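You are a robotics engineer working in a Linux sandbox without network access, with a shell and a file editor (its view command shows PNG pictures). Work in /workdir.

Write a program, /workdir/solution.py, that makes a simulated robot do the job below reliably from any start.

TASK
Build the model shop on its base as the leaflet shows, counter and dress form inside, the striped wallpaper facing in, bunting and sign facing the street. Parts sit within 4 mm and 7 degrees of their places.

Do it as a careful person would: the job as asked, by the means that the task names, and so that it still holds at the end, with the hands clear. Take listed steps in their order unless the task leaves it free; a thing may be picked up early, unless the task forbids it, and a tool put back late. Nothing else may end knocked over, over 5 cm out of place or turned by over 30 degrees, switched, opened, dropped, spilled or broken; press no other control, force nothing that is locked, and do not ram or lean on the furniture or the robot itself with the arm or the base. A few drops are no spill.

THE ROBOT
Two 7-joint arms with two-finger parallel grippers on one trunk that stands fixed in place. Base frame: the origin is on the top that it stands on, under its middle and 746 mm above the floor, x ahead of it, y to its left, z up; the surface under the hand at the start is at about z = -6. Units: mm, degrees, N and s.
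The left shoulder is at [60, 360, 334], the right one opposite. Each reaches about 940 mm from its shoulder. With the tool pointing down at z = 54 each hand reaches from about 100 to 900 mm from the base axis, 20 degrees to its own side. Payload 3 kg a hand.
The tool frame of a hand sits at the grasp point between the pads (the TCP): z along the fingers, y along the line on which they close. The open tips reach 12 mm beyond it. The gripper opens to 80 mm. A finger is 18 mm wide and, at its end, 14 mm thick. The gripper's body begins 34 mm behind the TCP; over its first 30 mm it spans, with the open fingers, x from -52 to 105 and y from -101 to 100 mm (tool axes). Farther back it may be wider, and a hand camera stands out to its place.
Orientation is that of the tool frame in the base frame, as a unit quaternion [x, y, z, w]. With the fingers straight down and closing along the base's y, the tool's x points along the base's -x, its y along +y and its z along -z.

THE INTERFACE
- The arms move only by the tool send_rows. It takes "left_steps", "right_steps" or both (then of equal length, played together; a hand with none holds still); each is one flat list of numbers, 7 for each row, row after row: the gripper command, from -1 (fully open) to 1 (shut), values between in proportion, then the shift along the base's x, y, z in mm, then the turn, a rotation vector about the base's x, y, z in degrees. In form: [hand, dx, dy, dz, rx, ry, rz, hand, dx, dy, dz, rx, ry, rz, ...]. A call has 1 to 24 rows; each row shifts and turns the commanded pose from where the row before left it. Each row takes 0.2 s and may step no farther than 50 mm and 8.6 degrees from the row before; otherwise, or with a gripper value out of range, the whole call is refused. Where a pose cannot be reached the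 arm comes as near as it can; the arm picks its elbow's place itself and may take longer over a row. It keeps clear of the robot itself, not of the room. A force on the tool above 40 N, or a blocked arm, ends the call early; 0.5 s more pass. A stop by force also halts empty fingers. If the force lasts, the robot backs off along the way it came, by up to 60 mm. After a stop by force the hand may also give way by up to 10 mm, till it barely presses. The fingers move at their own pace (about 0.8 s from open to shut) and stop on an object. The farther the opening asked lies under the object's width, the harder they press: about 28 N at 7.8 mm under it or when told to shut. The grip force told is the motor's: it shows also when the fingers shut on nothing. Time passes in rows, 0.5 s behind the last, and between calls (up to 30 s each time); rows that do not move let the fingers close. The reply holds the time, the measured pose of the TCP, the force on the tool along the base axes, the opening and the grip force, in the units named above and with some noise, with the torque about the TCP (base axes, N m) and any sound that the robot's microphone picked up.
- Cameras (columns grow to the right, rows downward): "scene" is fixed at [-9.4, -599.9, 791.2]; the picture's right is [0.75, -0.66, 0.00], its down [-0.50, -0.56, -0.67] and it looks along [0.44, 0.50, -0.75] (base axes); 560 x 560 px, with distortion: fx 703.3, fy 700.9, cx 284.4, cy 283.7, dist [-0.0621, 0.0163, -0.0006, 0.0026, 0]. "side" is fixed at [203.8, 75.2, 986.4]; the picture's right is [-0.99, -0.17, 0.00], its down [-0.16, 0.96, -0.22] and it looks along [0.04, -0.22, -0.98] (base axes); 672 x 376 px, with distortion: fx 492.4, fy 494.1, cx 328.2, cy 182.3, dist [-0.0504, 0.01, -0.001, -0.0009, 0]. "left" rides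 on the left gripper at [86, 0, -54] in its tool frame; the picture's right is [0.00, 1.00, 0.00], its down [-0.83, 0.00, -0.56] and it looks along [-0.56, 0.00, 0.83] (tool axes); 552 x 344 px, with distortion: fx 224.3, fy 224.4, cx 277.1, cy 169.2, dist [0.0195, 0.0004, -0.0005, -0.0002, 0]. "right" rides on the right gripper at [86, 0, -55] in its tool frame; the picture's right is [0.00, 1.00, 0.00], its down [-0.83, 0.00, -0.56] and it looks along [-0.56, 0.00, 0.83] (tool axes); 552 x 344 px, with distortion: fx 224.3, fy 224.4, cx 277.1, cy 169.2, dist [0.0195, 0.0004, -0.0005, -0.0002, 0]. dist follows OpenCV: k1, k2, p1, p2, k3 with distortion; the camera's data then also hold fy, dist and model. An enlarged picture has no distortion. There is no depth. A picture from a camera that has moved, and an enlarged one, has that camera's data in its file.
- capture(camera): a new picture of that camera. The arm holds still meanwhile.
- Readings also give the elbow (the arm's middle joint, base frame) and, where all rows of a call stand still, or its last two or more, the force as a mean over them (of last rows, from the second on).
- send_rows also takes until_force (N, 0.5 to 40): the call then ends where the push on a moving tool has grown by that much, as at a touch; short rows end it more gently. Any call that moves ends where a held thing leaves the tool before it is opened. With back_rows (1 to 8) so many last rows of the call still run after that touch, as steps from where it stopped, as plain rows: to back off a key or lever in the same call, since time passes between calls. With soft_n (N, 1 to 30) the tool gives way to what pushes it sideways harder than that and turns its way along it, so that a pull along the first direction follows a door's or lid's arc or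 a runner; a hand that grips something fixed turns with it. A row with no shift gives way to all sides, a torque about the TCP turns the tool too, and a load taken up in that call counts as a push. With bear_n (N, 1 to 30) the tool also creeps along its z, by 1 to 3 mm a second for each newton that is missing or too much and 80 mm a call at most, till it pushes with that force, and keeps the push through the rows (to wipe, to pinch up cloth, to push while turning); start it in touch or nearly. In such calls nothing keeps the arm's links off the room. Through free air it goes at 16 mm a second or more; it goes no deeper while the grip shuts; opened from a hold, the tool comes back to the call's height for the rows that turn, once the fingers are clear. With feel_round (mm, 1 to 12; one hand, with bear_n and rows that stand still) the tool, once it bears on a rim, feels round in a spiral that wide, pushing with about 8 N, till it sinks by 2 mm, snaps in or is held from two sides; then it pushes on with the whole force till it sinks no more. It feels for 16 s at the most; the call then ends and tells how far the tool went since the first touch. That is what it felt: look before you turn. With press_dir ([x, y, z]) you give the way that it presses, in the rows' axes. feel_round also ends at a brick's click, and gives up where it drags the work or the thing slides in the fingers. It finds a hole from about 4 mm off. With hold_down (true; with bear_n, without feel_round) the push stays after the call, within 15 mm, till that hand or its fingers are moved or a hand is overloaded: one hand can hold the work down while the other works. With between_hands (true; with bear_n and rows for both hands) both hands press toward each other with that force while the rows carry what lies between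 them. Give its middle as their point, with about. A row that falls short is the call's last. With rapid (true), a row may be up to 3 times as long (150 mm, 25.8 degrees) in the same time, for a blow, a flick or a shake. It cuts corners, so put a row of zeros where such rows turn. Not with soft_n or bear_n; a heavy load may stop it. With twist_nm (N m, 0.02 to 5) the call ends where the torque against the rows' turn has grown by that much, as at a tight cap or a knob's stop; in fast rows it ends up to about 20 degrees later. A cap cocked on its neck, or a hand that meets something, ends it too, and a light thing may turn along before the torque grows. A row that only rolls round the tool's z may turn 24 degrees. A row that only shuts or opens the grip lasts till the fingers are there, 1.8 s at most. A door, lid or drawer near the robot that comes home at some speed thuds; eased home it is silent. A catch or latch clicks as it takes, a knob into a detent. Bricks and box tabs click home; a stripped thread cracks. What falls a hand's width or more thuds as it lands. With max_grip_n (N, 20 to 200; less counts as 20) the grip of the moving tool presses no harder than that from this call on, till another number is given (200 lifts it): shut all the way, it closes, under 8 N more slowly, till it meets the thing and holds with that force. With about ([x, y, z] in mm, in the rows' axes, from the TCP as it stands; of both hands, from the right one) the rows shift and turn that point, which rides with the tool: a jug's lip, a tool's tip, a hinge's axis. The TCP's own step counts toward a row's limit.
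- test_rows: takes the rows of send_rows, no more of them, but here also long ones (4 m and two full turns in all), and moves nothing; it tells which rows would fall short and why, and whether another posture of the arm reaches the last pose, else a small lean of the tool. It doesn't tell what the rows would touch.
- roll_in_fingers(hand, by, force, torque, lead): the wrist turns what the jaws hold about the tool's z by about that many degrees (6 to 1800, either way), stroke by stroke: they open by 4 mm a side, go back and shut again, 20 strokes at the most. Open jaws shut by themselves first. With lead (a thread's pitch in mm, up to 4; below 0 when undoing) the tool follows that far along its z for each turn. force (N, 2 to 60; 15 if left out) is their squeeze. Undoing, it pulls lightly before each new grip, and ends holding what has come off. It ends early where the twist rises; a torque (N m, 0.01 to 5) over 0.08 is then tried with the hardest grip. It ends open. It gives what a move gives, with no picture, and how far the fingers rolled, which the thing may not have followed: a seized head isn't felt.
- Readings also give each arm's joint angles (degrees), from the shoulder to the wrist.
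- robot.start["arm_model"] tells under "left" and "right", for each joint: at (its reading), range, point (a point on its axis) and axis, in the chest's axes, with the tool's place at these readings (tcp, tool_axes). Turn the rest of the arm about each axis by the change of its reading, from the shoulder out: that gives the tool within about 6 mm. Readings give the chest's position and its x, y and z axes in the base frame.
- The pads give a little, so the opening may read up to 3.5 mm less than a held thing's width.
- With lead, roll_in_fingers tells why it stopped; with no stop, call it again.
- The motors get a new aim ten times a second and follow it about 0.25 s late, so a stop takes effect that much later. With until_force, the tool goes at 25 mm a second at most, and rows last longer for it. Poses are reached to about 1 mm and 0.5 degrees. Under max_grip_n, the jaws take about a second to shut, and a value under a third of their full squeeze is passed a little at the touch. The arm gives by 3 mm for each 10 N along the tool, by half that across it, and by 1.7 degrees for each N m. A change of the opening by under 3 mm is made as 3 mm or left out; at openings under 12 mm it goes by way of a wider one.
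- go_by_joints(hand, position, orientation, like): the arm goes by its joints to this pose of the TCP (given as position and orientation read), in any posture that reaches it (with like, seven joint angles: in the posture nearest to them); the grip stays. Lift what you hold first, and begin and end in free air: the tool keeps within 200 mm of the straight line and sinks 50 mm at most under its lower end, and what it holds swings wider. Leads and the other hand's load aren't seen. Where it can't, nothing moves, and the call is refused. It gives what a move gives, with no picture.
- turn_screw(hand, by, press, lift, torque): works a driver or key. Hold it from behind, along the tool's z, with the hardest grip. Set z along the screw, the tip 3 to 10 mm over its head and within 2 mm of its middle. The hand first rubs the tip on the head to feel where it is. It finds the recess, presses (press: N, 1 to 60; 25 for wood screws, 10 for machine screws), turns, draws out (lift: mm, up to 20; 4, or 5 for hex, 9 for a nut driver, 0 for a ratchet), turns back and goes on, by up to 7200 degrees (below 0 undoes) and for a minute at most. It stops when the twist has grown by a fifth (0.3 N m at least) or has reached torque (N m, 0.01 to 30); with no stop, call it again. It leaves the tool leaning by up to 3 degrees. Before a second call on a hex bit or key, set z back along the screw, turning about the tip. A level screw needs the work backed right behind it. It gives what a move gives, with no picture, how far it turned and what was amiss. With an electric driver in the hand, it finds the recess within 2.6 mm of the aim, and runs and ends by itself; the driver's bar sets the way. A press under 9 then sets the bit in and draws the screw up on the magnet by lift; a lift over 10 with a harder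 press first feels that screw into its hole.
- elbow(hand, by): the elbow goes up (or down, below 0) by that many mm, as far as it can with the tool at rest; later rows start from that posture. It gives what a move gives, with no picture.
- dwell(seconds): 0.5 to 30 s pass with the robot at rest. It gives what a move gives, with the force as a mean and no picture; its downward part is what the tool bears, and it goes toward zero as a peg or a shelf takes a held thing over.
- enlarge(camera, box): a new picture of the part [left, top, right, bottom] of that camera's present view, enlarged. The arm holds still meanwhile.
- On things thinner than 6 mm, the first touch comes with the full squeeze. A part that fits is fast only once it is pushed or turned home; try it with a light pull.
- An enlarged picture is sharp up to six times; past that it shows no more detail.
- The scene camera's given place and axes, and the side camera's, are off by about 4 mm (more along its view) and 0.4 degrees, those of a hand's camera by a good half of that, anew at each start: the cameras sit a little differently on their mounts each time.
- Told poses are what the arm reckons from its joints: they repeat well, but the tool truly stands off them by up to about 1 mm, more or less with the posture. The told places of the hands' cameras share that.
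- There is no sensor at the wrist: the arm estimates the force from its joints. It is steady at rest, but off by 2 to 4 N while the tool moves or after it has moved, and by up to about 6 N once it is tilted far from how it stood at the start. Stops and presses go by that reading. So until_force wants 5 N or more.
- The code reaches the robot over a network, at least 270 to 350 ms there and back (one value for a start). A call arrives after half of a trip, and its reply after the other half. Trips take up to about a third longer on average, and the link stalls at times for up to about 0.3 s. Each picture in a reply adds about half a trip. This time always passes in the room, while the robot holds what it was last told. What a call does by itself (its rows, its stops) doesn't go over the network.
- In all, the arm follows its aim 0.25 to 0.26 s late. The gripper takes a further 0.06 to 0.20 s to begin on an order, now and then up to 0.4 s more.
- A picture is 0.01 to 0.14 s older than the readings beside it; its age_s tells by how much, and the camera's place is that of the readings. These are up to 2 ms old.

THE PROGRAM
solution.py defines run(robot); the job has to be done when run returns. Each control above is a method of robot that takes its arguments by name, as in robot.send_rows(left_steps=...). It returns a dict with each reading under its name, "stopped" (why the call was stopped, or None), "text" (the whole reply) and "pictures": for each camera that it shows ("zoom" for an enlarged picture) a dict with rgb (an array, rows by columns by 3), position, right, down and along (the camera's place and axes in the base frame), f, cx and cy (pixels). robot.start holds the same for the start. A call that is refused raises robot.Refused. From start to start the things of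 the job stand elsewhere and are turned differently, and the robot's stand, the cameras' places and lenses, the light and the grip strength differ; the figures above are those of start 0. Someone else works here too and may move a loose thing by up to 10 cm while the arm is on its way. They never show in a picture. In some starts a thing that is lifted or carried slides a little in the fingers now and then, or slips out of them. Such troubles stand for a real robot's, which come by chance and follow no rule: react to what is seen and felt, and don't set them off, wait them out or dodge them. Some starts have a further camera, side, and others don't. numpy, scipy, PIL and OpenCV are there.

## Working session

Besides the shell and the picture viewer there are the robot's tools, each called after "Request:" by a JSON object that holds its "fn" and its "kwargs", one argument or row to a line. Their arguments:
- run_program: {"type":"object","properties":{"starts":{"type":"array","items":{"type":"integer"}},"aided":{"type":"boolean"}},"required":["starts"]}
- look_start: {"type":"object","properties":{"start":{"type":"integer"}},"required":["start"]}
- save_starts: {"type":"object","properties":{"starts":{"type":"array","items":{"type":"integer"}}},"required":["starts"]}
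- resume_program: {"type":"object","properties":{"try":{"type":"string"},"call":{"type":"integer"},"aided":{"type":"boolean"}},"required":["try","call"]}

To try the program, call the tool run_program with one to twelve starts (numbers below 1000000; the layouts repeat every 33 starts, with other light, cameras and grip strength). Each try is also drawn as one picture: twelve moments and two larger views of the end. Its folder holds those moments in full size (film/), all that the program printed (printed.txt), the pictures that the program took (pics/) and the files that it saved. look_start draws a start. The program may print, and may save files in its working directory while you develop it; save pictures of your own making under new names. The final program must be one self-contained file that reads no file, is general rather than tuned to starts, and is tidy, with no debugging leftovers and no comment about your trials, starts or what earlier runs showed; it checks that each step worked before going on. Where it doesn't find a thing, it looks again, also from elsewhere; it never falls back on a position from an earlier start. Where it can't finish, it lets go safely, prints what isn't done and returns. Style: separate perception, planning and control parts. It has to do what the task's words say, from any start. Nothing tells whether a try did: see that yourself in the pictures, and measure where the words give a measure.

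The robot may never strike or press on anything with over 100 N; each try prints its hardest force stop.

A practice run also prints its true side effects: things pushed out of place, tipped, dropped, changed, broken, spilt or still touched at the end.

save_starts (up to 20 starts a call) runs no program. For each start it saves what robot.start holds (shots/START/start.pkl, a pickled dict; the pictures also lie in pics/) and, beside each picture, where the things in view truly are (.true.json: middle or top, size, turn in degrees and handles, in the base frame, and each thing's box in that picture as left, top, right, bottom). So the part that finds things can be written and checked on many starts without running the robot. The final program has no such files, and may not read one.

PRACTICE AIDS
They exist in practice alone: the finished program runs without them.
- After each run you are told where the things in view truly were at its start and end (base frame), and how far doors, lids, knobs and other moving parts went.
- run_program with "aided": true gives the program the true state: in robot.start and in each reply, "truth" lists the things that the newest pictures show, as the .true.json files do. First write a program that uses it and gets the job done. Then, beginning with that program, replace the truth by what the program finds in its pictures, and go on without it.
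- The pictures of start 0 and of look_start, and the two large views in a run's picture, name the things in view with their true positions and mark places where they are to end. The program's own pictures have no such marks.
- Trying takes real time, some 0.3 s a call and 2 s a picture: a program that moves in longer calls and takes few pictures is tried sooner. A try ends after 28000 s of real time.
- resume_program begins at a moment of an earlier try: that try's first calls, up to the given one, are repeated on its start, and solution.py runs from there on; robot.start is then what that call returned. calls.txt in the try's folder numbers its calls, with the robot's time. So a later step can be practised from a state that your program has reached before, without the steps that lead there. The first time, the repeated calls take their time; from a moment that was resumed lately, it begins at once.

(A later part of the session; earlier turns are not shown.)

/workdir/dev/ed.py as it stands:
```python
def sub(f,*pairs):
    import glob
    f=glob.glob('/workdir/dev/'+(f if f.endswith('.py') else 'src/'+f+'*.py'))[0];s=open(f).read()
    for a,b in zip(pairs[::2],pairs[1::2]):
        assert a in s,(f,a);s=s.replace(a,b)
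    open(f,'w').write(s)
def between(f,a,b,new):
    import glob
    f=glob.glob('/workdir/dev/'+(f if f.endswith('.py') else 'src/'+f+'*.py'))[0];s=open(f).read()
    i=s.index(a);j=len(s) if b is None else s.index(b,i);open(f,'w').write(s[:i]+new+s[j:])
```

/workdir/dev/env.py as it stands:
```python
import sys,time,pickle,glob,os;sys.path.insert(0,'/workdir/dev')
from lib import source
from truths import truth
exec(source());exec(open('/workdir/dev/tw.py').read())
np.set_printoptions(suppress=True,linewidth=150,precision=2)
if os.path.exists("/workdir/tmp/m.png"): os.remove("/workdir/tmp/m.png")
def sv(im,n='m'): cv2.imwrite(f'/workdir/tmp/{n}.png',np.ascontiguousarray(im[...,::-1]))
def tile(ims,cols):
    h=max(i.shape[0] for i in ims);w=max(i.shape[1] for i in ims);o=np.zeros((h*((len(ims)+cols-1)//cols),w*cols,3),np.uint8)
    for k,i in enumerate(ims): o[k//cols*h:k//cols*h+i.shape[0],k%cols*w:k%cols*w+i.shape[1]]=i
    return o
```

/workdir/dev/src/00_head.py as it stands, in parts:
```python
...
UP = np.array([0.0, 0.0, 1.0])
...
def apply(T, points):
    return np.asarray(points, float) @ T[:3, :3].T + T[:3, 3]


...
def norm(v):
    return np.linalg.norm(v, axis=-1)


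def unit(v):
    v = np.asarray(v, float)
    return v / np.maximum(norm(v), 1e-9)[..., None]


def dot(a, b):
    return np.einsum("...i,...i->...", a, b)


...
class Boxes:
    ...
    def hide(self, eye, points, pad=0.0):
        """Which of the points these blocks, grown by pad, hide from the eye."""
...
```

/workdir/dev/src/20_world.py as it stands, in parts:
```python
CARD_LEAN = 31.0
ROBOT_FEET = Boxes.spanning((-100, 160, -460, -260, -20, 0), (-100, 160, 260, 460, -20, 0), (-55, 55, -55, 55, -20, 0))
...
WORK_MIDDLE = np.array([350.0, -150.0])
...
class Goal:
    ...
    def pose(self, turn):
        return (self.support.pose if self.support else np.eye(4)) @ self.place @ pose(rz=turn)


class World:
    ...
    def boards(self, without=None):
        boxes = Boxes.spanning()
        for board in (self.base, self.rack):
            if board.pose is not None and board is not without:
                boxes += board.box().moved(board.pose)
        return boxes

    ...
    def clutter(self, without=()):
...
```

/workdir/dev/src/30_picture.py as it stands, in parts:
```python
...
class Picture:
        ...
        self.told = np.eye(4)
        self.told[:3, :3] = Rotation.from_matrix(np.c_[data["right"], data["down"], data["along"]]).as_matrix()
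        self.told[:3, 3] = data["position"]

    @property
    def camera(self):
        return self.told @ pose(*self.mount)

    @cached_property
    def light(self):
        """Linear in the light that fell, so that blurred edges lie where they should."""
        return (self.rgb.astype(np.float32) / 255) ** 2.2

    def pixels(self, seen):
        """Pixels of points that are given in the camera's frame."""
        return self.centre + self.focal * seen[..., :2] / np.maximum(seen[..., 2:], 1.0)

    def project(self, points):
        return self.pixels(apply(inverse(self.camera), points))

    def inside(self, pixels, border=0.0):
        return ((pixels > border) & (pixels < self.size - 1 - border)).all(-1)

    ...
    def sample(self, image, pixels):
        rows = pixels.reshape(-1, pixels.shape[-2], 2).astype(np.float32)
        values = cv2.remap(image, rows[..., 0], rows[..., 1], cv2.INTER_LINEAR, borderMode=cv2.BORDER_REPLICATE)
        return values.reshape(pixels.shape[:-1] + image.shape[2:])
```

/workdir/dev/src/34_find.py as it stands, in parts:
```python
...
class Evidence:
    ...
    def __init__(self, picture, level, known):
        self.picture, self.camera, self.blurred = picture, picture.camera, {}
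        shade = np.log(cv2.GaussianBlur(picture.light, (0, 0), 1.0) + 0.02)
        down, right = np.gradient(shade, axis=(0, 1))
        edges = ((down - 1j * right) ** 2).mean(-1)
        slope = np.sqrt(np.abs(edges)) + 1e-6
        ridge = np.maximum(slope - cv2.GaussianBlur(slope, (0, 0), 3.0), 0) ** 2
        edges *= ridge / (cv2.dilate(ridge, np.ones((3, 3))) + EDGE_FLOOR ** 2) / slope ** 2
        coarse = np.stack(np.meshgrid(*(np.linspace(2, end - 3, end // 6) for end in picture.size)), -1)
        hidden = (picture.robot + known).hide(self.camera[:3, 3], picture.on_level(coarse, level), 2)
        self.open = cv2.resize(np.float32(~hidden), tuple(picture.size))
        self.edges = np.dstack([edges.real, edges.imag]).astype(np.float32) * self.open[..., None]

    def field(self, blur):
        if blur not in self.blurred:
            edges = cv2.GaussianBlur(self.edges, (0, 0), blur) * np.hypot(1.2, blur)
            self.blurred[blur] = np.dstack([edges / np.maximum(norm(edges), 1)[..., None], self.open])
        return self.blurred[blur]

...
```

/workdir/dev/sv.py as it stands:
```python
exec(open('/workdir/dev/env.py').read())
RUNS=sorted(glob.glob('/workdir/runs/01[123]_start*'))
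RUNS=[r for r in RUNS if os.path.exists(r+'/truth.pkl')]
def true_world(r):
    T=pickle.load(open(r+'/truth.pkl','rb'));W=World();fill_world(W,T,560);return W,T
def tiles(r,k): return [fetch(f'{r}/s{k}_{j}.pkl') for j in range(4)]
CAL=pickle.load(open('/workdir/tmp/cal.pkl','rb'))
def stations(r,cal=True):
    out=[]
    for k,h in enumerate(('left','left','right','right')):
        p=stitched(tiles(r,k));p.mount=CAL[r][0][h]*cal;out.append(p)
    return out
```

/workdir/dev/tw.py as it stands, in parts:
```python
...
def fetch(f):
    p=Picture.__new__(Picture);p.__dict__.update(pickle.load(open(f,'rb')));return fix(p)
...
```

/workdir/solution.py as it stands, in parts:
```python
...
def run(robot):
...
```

View /workdir/tmp/m.png

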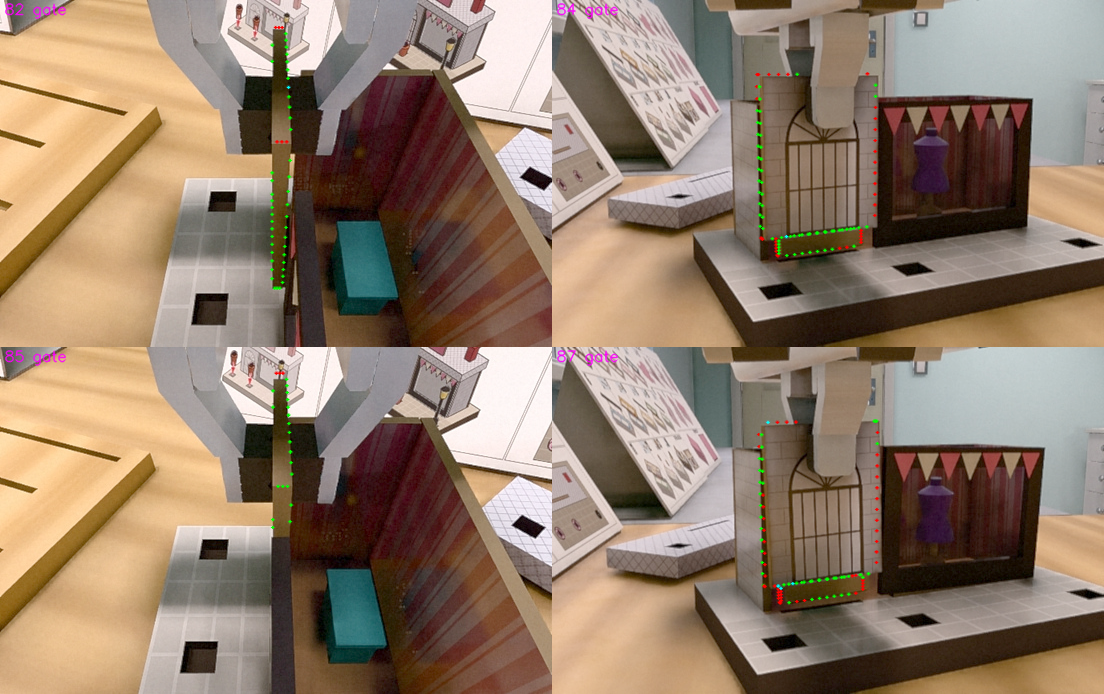

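```bash
cd /workdir && cat > dev/src/36_table.py <<'E'

# =============================================================================
# Perception: the table
# =============================================================================

def colours_at(picture, points):
    """The logarithm of the light at a grid of points; not a number where the picture does not show them."""
    pixels = picture.project(points)
    shown = picture.inside(pixels) & ~picture.robot.hide(picture.camera[:3, 3], points, 1)
    return np.where(shown[..., None], np.log(picture.sample(picture.smooth_light, pixels) + 0.01), np.nan)


def leaflet_bands(pictures, table):
    """Where the leaflets stand, band by band: at the foot whose leaning plane looks alike in all pictures."""
    feet, middles = np.arange(440, 700, 4.0), np.arange(-720, 450, BAND)
    card = apply(pose(z=table, ry=CARD_LEAN), np.mgrid[0:1, -BAND / 2:BAND / 2:4, 8:130:4][:, 0].T.reshape(-1, 3))
    found = np.full(len(middles), np.inf)
    for k, y in enumerate(middles):
        points = card + np.c_[feet, feet * 0 + y, feet * 0][:, None]
        alike = pairs = np.zeros(len(feet))
        for a, b in itertools.combinations([colours_at(picture, points).mean(-1) for picture in pictures], 2):
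            both = np.isfinite(a + b)
            a, b = (np.where(both, c - (np.where(both, c, 0).sum(1) / (both.sum(1) + 1e-9))[:, None], 0) for c in (a, b))
            alike = alike + both.mean(1) * dot(a, b) / (norm(a) * norm(b) + 0.005 * both.sum(1) + 1e-9)
            pairs = pairs + both.mean(1)
        merit = alike / (pairs + 0.1)
        if merit.max() > 0.45:
            found[k] = feet[merit.argmax()]
        DBG.append((y, feet[merit.argmax()], merit.max()))
    return found
DBG=[]
E
python3 - <<'E'
import sys;sys.path.insert(0,'dev')
from ed import *
sub('30','''    def pixels(self, seen):''','''    @cached_property
    def smooth_light(self):
        return cv2.GaussianBlur(self.light, (0, 0), 1.0)

    def pixels(self, seen):''')
sub('34','cv2.GaussianBlur(picture.light, (0, 0), 1.0)','picture.smooth_light')
E
cat > tmp/a.py <<'E'
exec(open('/workdir/dev/sv.py').read())
for r in RUNS[:8]:
    W,T=true_world(r);P=stations(r);DBG.clear();t0=time.time();leaflet_bands(P,W.table)
    l=[t for t in T if t['name']=='shop leaflet']
    if l:
        l=l[0];F=pose(l['centre'][0],l['centre'][1],W.table,rz=l['yaw']+90)@pose(-l['size'][1]/2);print(apply(F,[(0,-200,0),(0,200,0)])[:,:2].round().tolist(),end='')
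    print(r[-2:],f'{time.time()-t0:.0f}s',' '.join(f'{y:.0f}:{x:.0f}/{m*10:.0f}' for y,x,m in DBG))
E
sed -i 's/^CARD_LEAN = 31.0/CARD_LEAN = 31.0\nBAND = 80.0/' dev/src/20_world.py; python3 tmp/a.py
```

```text
[[520.0, -637.0], [527.0, -237.0]]t1 2s -720:468/7 -640:516/8 -560:516/8 -480:448/8 -400:520/7 -320:520/8 -240:524/9 -160:460/5 -80:532/5 0:560/8 80:536/6 160:564/5 240:548/7 320:580/4 400:440/0
[[483.0, -403.0], [490.0, -3.0]]t5 2s -720:468/8 -640:472/8 -560:472/8 -480:472/5 -400:480/8 -320:480/8 -240:484/9 -160:484/8 -80:488/8 0:484/7 80:440/1 160:504/3 240:528/8 320:588/4 400:440/0
[[520.0, -637.0], [527.0, -237.0]]34 2s -720:468/7 -640:516/7 -560:516/8 -480:448/8 -400:520/8 -320:520/8 -240:524/9 -160:456/5 -80:532/4 0:560/7 80:560/6 160:564/6 240:548/7 320:576/4 400:440/0
[[610.0, -402.0], [575.0, -4.0]]36 2s -720:516/4 -640:564/6 -560:444/6 -480:440/5 -400:608/5 -320:596/8 -240:592/8 -160:588/8 -80:576/7 0:572/7 80:584/6 160:476/5 240:528/8 320:580/5 400:440/0
[[538.0, -449.0], [587.0, -52.0]]37 2s -720:448/8 -640:456/8 -560:464/7 -480:472/7 -400:560/6 -320:548/9 -240:556/8 -160:564/8 -80:580/7 0:484/5 80:480/6 160:476/6 240:592/2 320:620/3 400:440/0
[[586.0, -473.0], [565.0, -74.0]]39 2s -720:520/8 -640:520/7 -560:516/2 -480:440/6 -400:576/7 -320:572/8 -240:568/9 -160:564/8 -80:472/7 0:452/8 80:596/5 160:492/4 240:496/4 320:568/4 400:440/0
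[[522.0, -363.0], [578.0, 33.0]]40 2s -720:456/8 -640:464/8 -560:468/8 -480:468/7 -400:516/7 -320:524/9 -240:536/9 -160:544/7 -80:552/8 0:568/7 80:572/3 160:484/4 240:544/7 320:576/5 400:440/0
[[635.0, -507.0], [607.0, -108.0]]42 2s -720:468/6 -640:444/7 -560:480/2 -480:628/6 -400:620/6 -320:620/8 -240:616/9 -160:612/8 -80:464/6 0:464/5 80:596/5 160:476/6 240:536/8 320:572/4 400:440/0
```

```bash
cd /workdir && python3 - <<'E'
import sys;sys.path.insert(0,'dev')
from ed import *
between('36','def leaflet_bands',None,'''def leaflet_feet(pictures, table):
    """For each of the BANDS, the x at which a leaning card's print looks alike in all pictures."""
    feet, found = np.arange(440, 700, 4.0), []
    card = apply(pose(z=table, ry=CARD_LEAN), np.mgrid[0:1, -BAND / 2:BAND / 2:4, 8:130:4][:, 0].T)
    for y in BANDS:
        points = card + np.c_[feet, np.full(len(feet), y), np.zeros(len(feet))][:, None, None]
        shades = [colours_at(picture, points).mean(-1) for picture in pictures]
        strokes = [(shade[..., 2:] - shade[..., :-2]).reshape(len(feet), -1) for shade in shades]
        alike = pairs = 0
        for a, b in itertools.combinations(strokes, 2):
            both = np.isfinite(a + b)
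            a, b = np.where(both, a, 0), np.where(both, b, 0)
            alike = alike + both.mean(1) * dot(a, b) / (norm(a) * norm(b) + 0.01 * both.sum(1) + 1e-9)
            pairs = pairs + both.mean(1)
        merit = alike / (pairs + 0.1)
        found.append(feet[merit.argmax()] if merit.max() > 0.3 else np.inf)
        DBG.append((y, feet[merit.argmax()], merit.max()))
    return found
DBG=[]
''')
sub('20','BAND = 80.0','BAND = 80.0\nBANDS = np.arange(-720, 400, BAND)')
E
sed -i 's/leaflet_bands/leaflet_feet/;s/RUNS\[:8\]/RUNS[:10]/;s/{y:.0f}:{x:.0f}/{x:.0f}/' tmp/a.py; python3 tmp/a.py
```

```text
[[520.0, -637.0], [527.0, -237.0]]t1 2s 468/7 516/5 516/6 452/5 520/7 524/7 524/9 532/1 512/1 564/6 568/6 456/5 580/3 580/3
[[483.0, -403.0], [490.0, -3.0]]t5 2s 468/8 472/7 472/6 476/3 480/8 480/7 484/8 484/7 484/8 488/7 584/0 472/1 528/8 580/2
[[520.0, -637.0], [527.0, -237.0]]34 2s 472/7 516/5 520/6 452/5 520/7 520/7 524/8 540/1 536/0 560/6 568/6 452/6 468/4 576/3
[[610.0, -402.0], [575.0, -4.0]]36 2s 568/0 564/5 448/4 444/5 604/5 596/5 592/8 588/7 576/7 572/7 556/0 460/0 560/3 552/1
[[538.0, -449.0], [587.0, -52.0]]37 2s 448/8 456/6 464/5 472/5 536/4 548/8 556/7 568/6 580/6 440/2 456/1 608/4 460/1 620/2
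[[586.0, -473.0], [565.0, -74.0]]39 2s 520/7 524/6 496/1 444/5 576/6 572/8 568/8 564/7 560/6 604/4 440/2 496/4 500/5 592/1
[[522.0, -363.0], [578.0, 33.0]]40 2s 456/8 464/7 468/7 472/6 516/6 524/8 536/8 544/6 556/7 568/7 572/2 580/3 508/0 588/3
[[635.0, -507.0], [607.0, -108.0]]42 2s 500/4 512/4 628/1 628/5 624/5 620/7 616/8 612/8 604/5 544/2 600/5 472/5 564/3 576/1
[[616.0, -496.0], [567.0, -99.0]]43 2s 468/4 560/6 552/3 444/5 600/5 588/5 580/7 572/4 556/6 584/1 596/5 480/6 584/3 588/3
[[644.0, -464.0], [609.0, -66.0]]49 2s 484/3 488/2 484/3 448/4 640/3 624/5 620/5 612/5 608/5 440/0 560/0 592/5 468/5 576/0
```

```bash
cd /workdir && python3 - <<'E'
import sys;sys.path.insert(0,'dev')
from ed import *
sub('36','''        strokes = [(shade[..., 2:] - shade[..., :-2]).reshape(len(feet), -1) for shade in shades]''','''        strokes = [np.clip(shade[..., 2:] - shade[..., :-2], -0.3, 0.3).reshape(len(feet), -1) for shade in shades]''','8:130:4','16:140:4','0.01 * both','0.004 * both')
E
python3 tmp/a.py; cat > tmp/b.py <<'E'
exec(open('/workdir/dev/sv.py').read())
ims=[]
for r in (RUNS[0],RUNS[3],RUNS[6],RUNS[9]):
    W,T=true_world(r);P=stations(r)
    g=np.dstack([*np.mgrid[700:0:-3,400:-750:-3],np.full((234,384),W.table)])
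    C=np.array([colours_at(p,g) for p in P]);m=np.nan_to_num(np.nanmedian(C,0),nan=-4)
    ims.append(cv2.resize((255*np.exp(m).clip(0,1)**(1/2.2)).astype(np.uint8),None,fx=1.4,fy=1.4))
sv(tile(ims,2))
E
python3 tmp/b.py 2>/dev/null
```

```text
[[520.0, -637.0], [527.0, -237.0]]t1 2s 468/7 516/3 516/5 448/4 520/6 524/7 524/6 632/2 512/1 564/4 568/4 460/1 580/3 580/2
[[483.0, -403.0], [490.0, -3.0]]t5 2s 472/7 472/6 472/5 468/2 480/7 480/5 484/7 484/6 484/7 488/6 592/0 468/1 528/6 580/2
[[520.0, -637.0], [527.0, -237.0]]34 2s 468/7 520/3 520/5 448/4 520/6 520/7 524/6 532/2 536/0 560/4 568/5 452/2 576/3 576/2
[[610.0, -402.0], [575.0, -4.0]]36 2s 540/0 564/4 448/2 444/2 604/5 596/6 592/7 588/7 580/6 572/5 556/1 476/0 556/4 568/1
[[538.0, -449.0], [587.0, -52.0]]37 2s 448/6 456/6 464/4 468/3 540/3 548/7 560/6 568/5 580/6 468/2 456/2 476/4 460/1 620/1
[[586.0, -473.0], [565.0, -74.0]]39 2s 520/6 524/5 496/1 444/4 576/4 572/7 568/7 564/6 560/5 444/2 472/1 496/2 500/3 592/2
[[522.0, -363.0], [578.0, 33.0]]40 2s 456/7 464/6 468/6 472/5 516/4 524/7 536/7 548/5 556/6 568/5 572/2 596/2 576/1 588/4
[[635.0, -507.0], [607.0, -108.0]]42 2s 496/3 484/2 492/0 632/4 620/4 620/5 616/7 612/7 604/2 540/2 600/3 580/2 564/3 576/2
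[[616.0, -496.0], [567.0, -99.0]]43 2s 452/3 556/5 552/3 612/4 556/5 588/5 584/6 572/4 556/4 556/1 596/3 480/3 584/2 588/3
[[644.0, -464.0], [609.0, -66.0]]49 2s 492/3 492/2 568/2 444/3 640/2 624/4 620/4 612/5 608/3 440/0 452/1 592/4 560/3 604/0
```

View /workdir/tmp/m.png

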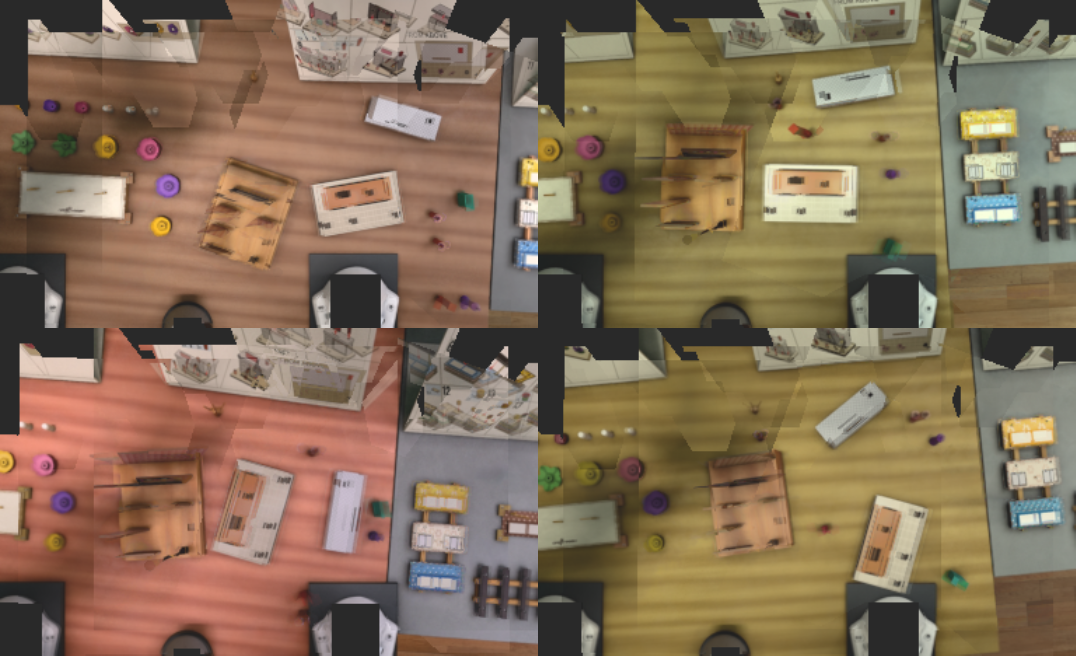

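```bash
cd /workdir && cat > dev/src/36_table.py <<'E'

# =============================================================================
# Perception: the table
# =============================================================================

def tints(picture, points, known):
    """The colours at a grid of points without their brightness; not a number where the picture does not show them."""
    pixels = picture.project(points)
    shown = picture.inside(pixels) & ~(picture.robot + known).hide(picture.camera[:3, 3], points, 3)
    shade = np.log(picture.sample(picture.smooth_light, pixels) + 0.002)
    return np.where(shown[..., None], shade - shade.mean(-1, keepdims=True), np.nan)


def map_table(pictures, level, known):
    """Which of the CELLS show the bare top, and which show something that is not among the known blocks."""
    views = np.array([tints(picture, CELLS + level * UP, known) for picture in pictures])
    central = norm(CELLS[..., :2] - WORK_MIDDLE) < 220
    wood = np.nanmedian(views[:, central], 1)[:, None, None]
    strangeness = np.fmin.reduce(norm(views - wood) / norm(wood))
    return [ndimage.binary_opening(cells, np.ones((2, 2))) for cells in (strangeness < 0.36, strangeness >= 0.36)]


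def leaflet_bands(bare, covered):
    """(x of the foot, from y, to y) of what stands along the far side of the table."""
    xs, ys = CELLS[:, 0, 0], CELLS[0, :, 1]
    beyond = np.cumsum(ndimage.binary_opening(bare, np.ones((4, 1)))[::-1], 0)[::-1] == 0
    feet = np.where(beyond & covered & (xs > NEAREST_LEAFLET)[:, None], xs[:, None], xs[-1]).min(0)
    feet = (ndimage.grey_opening(ndimage.median_filter(feet, 5), 9) - CELL) // 15 * 15
    runs = [(x, [y for _, y in run]) for x, run in itertools.groupby(zip(feet, ys), first)]
    return [(x, run[0] - CELL, run[-1] + CELL) for x, run in runs]

E
python3 - <<'E'
import sys;sys.path.insert(0,'dev')
from ed import *
sub('20','BAND = 80.0\nBANDS = np.arange(-720, 400, BAND)','NEAREST_LEAFLET = 450.0\nCELL = 5\nCELLS = np.moveaxis(np.mgrid[0:700:CELL, -750:450:CELL, 0:1][..., 0], 0, -1).astype(float)')
E
cat > tmp/b.py <<'E'
exec(open('/workdir/dev/sv.py').read())
ims=[]
for r in RUNS:
    W,T=true_world(r);P=stations(r)
    bare,cov=map_table(P,W.table,W.boards()+W.clutter()[3:]+ROBOT_FEET);B=leaflet_bands(bare,cov)
    im=np.zeros(bare.shape+(3,),np.uint8);im[bare]=(90,70,40);im[cov]=(220,220,220)
    for x,a,b in B: im[int(x/5),max(0,int((a+750)/5)):int((b+750)/5)]=(255,0,0)
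    l=[t for t in T if t['name']=='shop leaflet'][0];F=pose(l['centre'][0],l['centre'][1],W.table,rz=l['yaw']+90)@pose(-l['size'][1]/2)
    for q in apply(F,[(0,y,0) for y in range(-200,201,20)]): im[int(q[0]/5),int((q[1]+750)/5)]=(0,200,0)
    ims.append(np.pad(im[::-1,::-1],((0,3),(0,3),(0,0)),constant_values=128));print(len(B),end=' ')
sv(cv2.resize(tile(ims,4),None,fx=1.3,fy=1.3,interpolation=cv2.INTER_NEAREST))
E
python3 tmp/b.py
```

```text
27 20 24 20 15 26 23 24 22 25 28 22 17 26 19 14 
```

View /workdir/tmp/m.png

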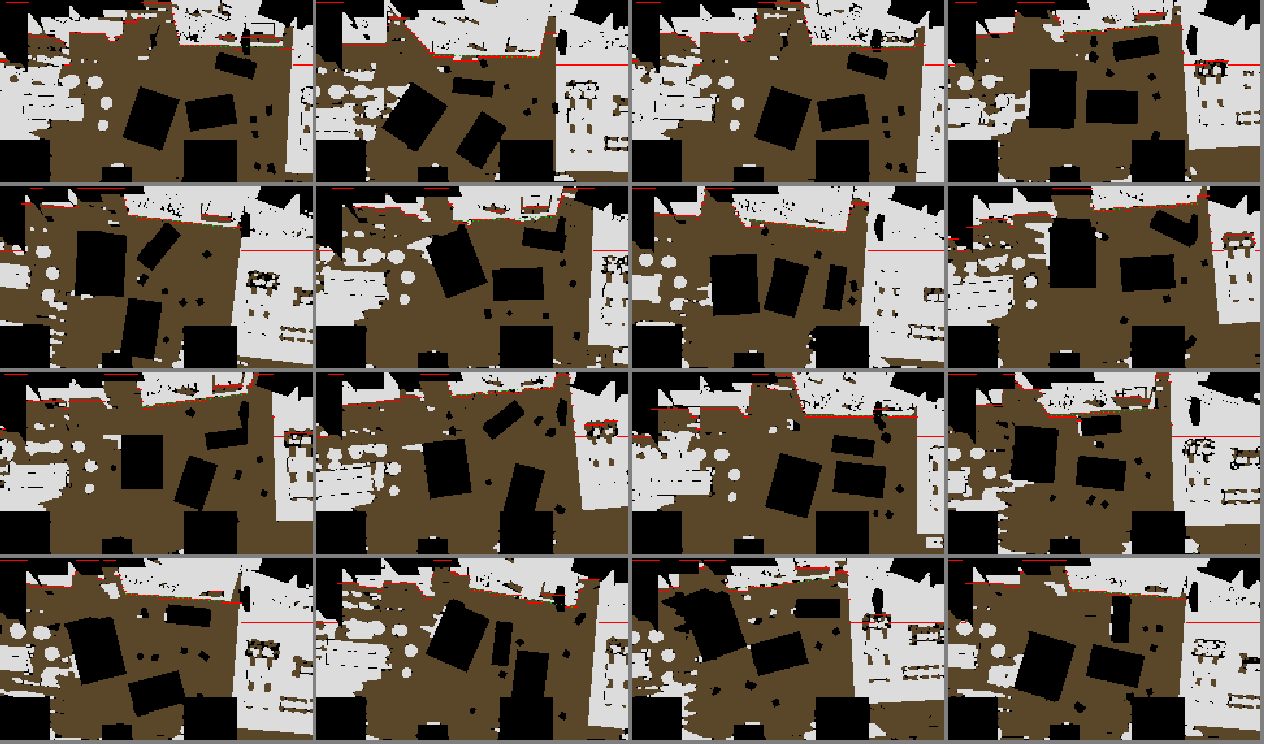

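```bash
cd /workdir && cat > dev/src/36_table.py <<'E'

# =============================================================================
# Perception: the table
# =============================================================================

def covered_cells(evidence, level):
    """Which of the CELLS show something else than the bare wooden top, in all pictures that show them."""
    central = norm(CELLS[..., :2] - WORK_MIDDLE) < 220
    seen = bare = False
    for view in evidence:
        picture = view.picture
        pixels = picture.project(CELLS + level * UP)
        edges = picture.sample(view.field(2.0), pixels)
        shown = picture.inside(pixels) & (edges[..., 2] > 0.99)
        shade = np.log(picture.sample(picture.smooth_light, pixels) + 0.01)
        tint = shade - shade.mean(-1, keepdims=True)
        wood = np.median(tint[shown & central], 0)
        depth = tint @ wood / (wood @ wood)
        wooden = (depth > 0.55) & (depth < 1.7) & (unit(tint) @ unit(wood) > 0.94)
        seen, bare = seen | shown, bare | shown & wooden & (norm(edges[..., :2]) < 0.2)
    pieces = ndimage.label(seen & ~bare, np.ones((3, 3)))[0]
    covered = (pieces > 0) & (np.bincount(pieces.ravel())[pieces] > 5)
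    pieces = ndimage.label(bare | ~seen & (CELLS[..., 0] < 600) | seen & ~covered)[0]
    return pieces != np.bincount(pieces[pieces > 0]).argmax()


def leaflet_bands(covered):
    """(x of the foot, from y, to y) of what stands along the far side of the table."""
    xs, ys = CELLS[:, 0, 0], CELLS[0, :, 1]
    feet = np.where(covered, 0, xs[:, None]).max(0).clip(NEAREST_LEAFLET, 640)
    feet = ndimage.median_filter(feet, 5).reshape(-1, 6).min(1) // 15 * 15
    runs = [(x, [y for _, y in run]) for x, run in itertools.groupby(zip(feet.repeat(6), ys), first)]
    return [(x, run[0], run[-1] + CELL) for x, run in runs]

E
sed -i 's/bare,cov=map_table.*/E=[Evidence(p,W.table,W.boards()+W.clutter()[3:]+ROBOT_FEET) for p in P];cov=covered_cells(E,W.table);bare=~cov;B=leaflet_bands(cov)/' tmp/b.py; python3 tmp/b.py
```

```text
8 8 9 9 10 9 11 8 10 9 6 9 6 15 8 8 
```

View /workdir/tmp/m.png

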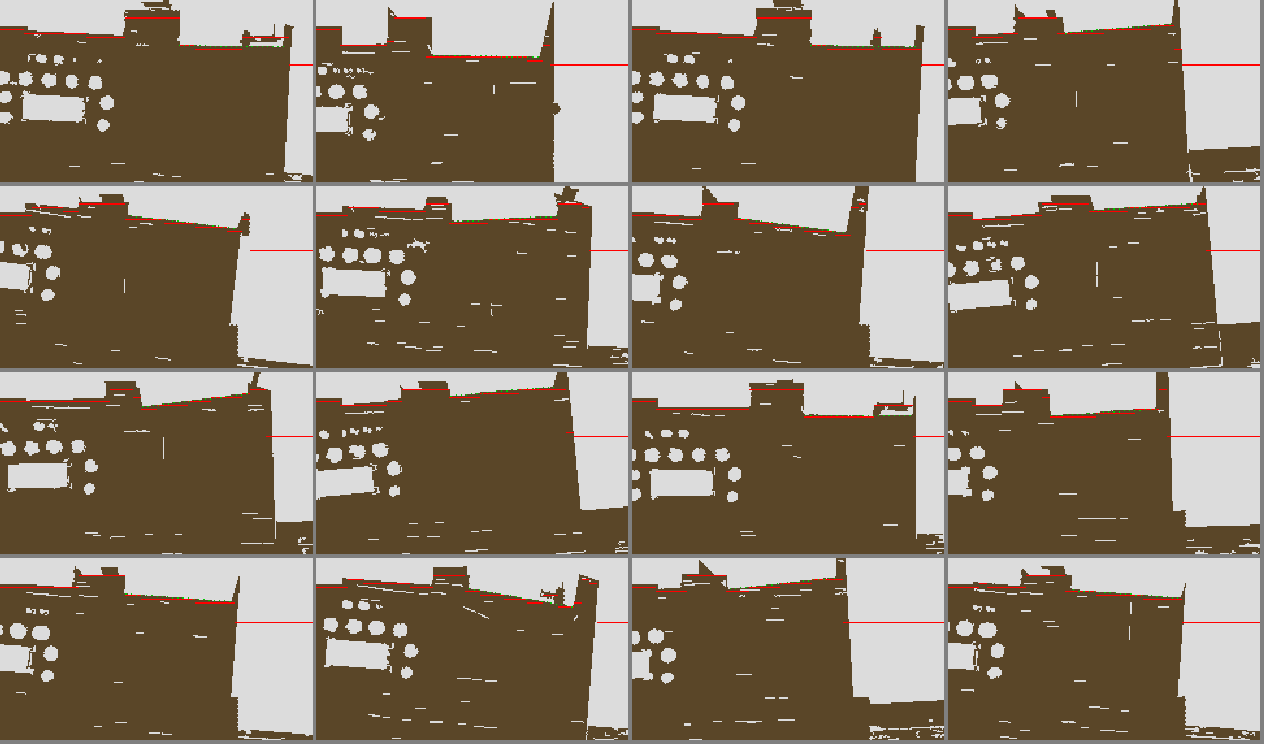

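```bash
cd /workdir && cat > tmp/a.py <<'E'
exec(open('/workdir/dev/sv.py').read())
ims=[]
for r in (RUNS[4],RUNS[7]):
    for k in (0,1):
        if os.path.exists(f'{r}/r{k}.pkl'): ims.append((255*(fetch(f'{r}/r{k}.pkl').rgb[::-1,::-1]/255)**.7).astype(np.uint8))
for r in ('024_start2',):
    for k in (90,-90): ims.append(cv2.imread(f'runs/{r}/end{k}.png')[...,::-1])
sv(tile(ims,2))
E
python3 tmp/a.py
```

```text
(no output)
```

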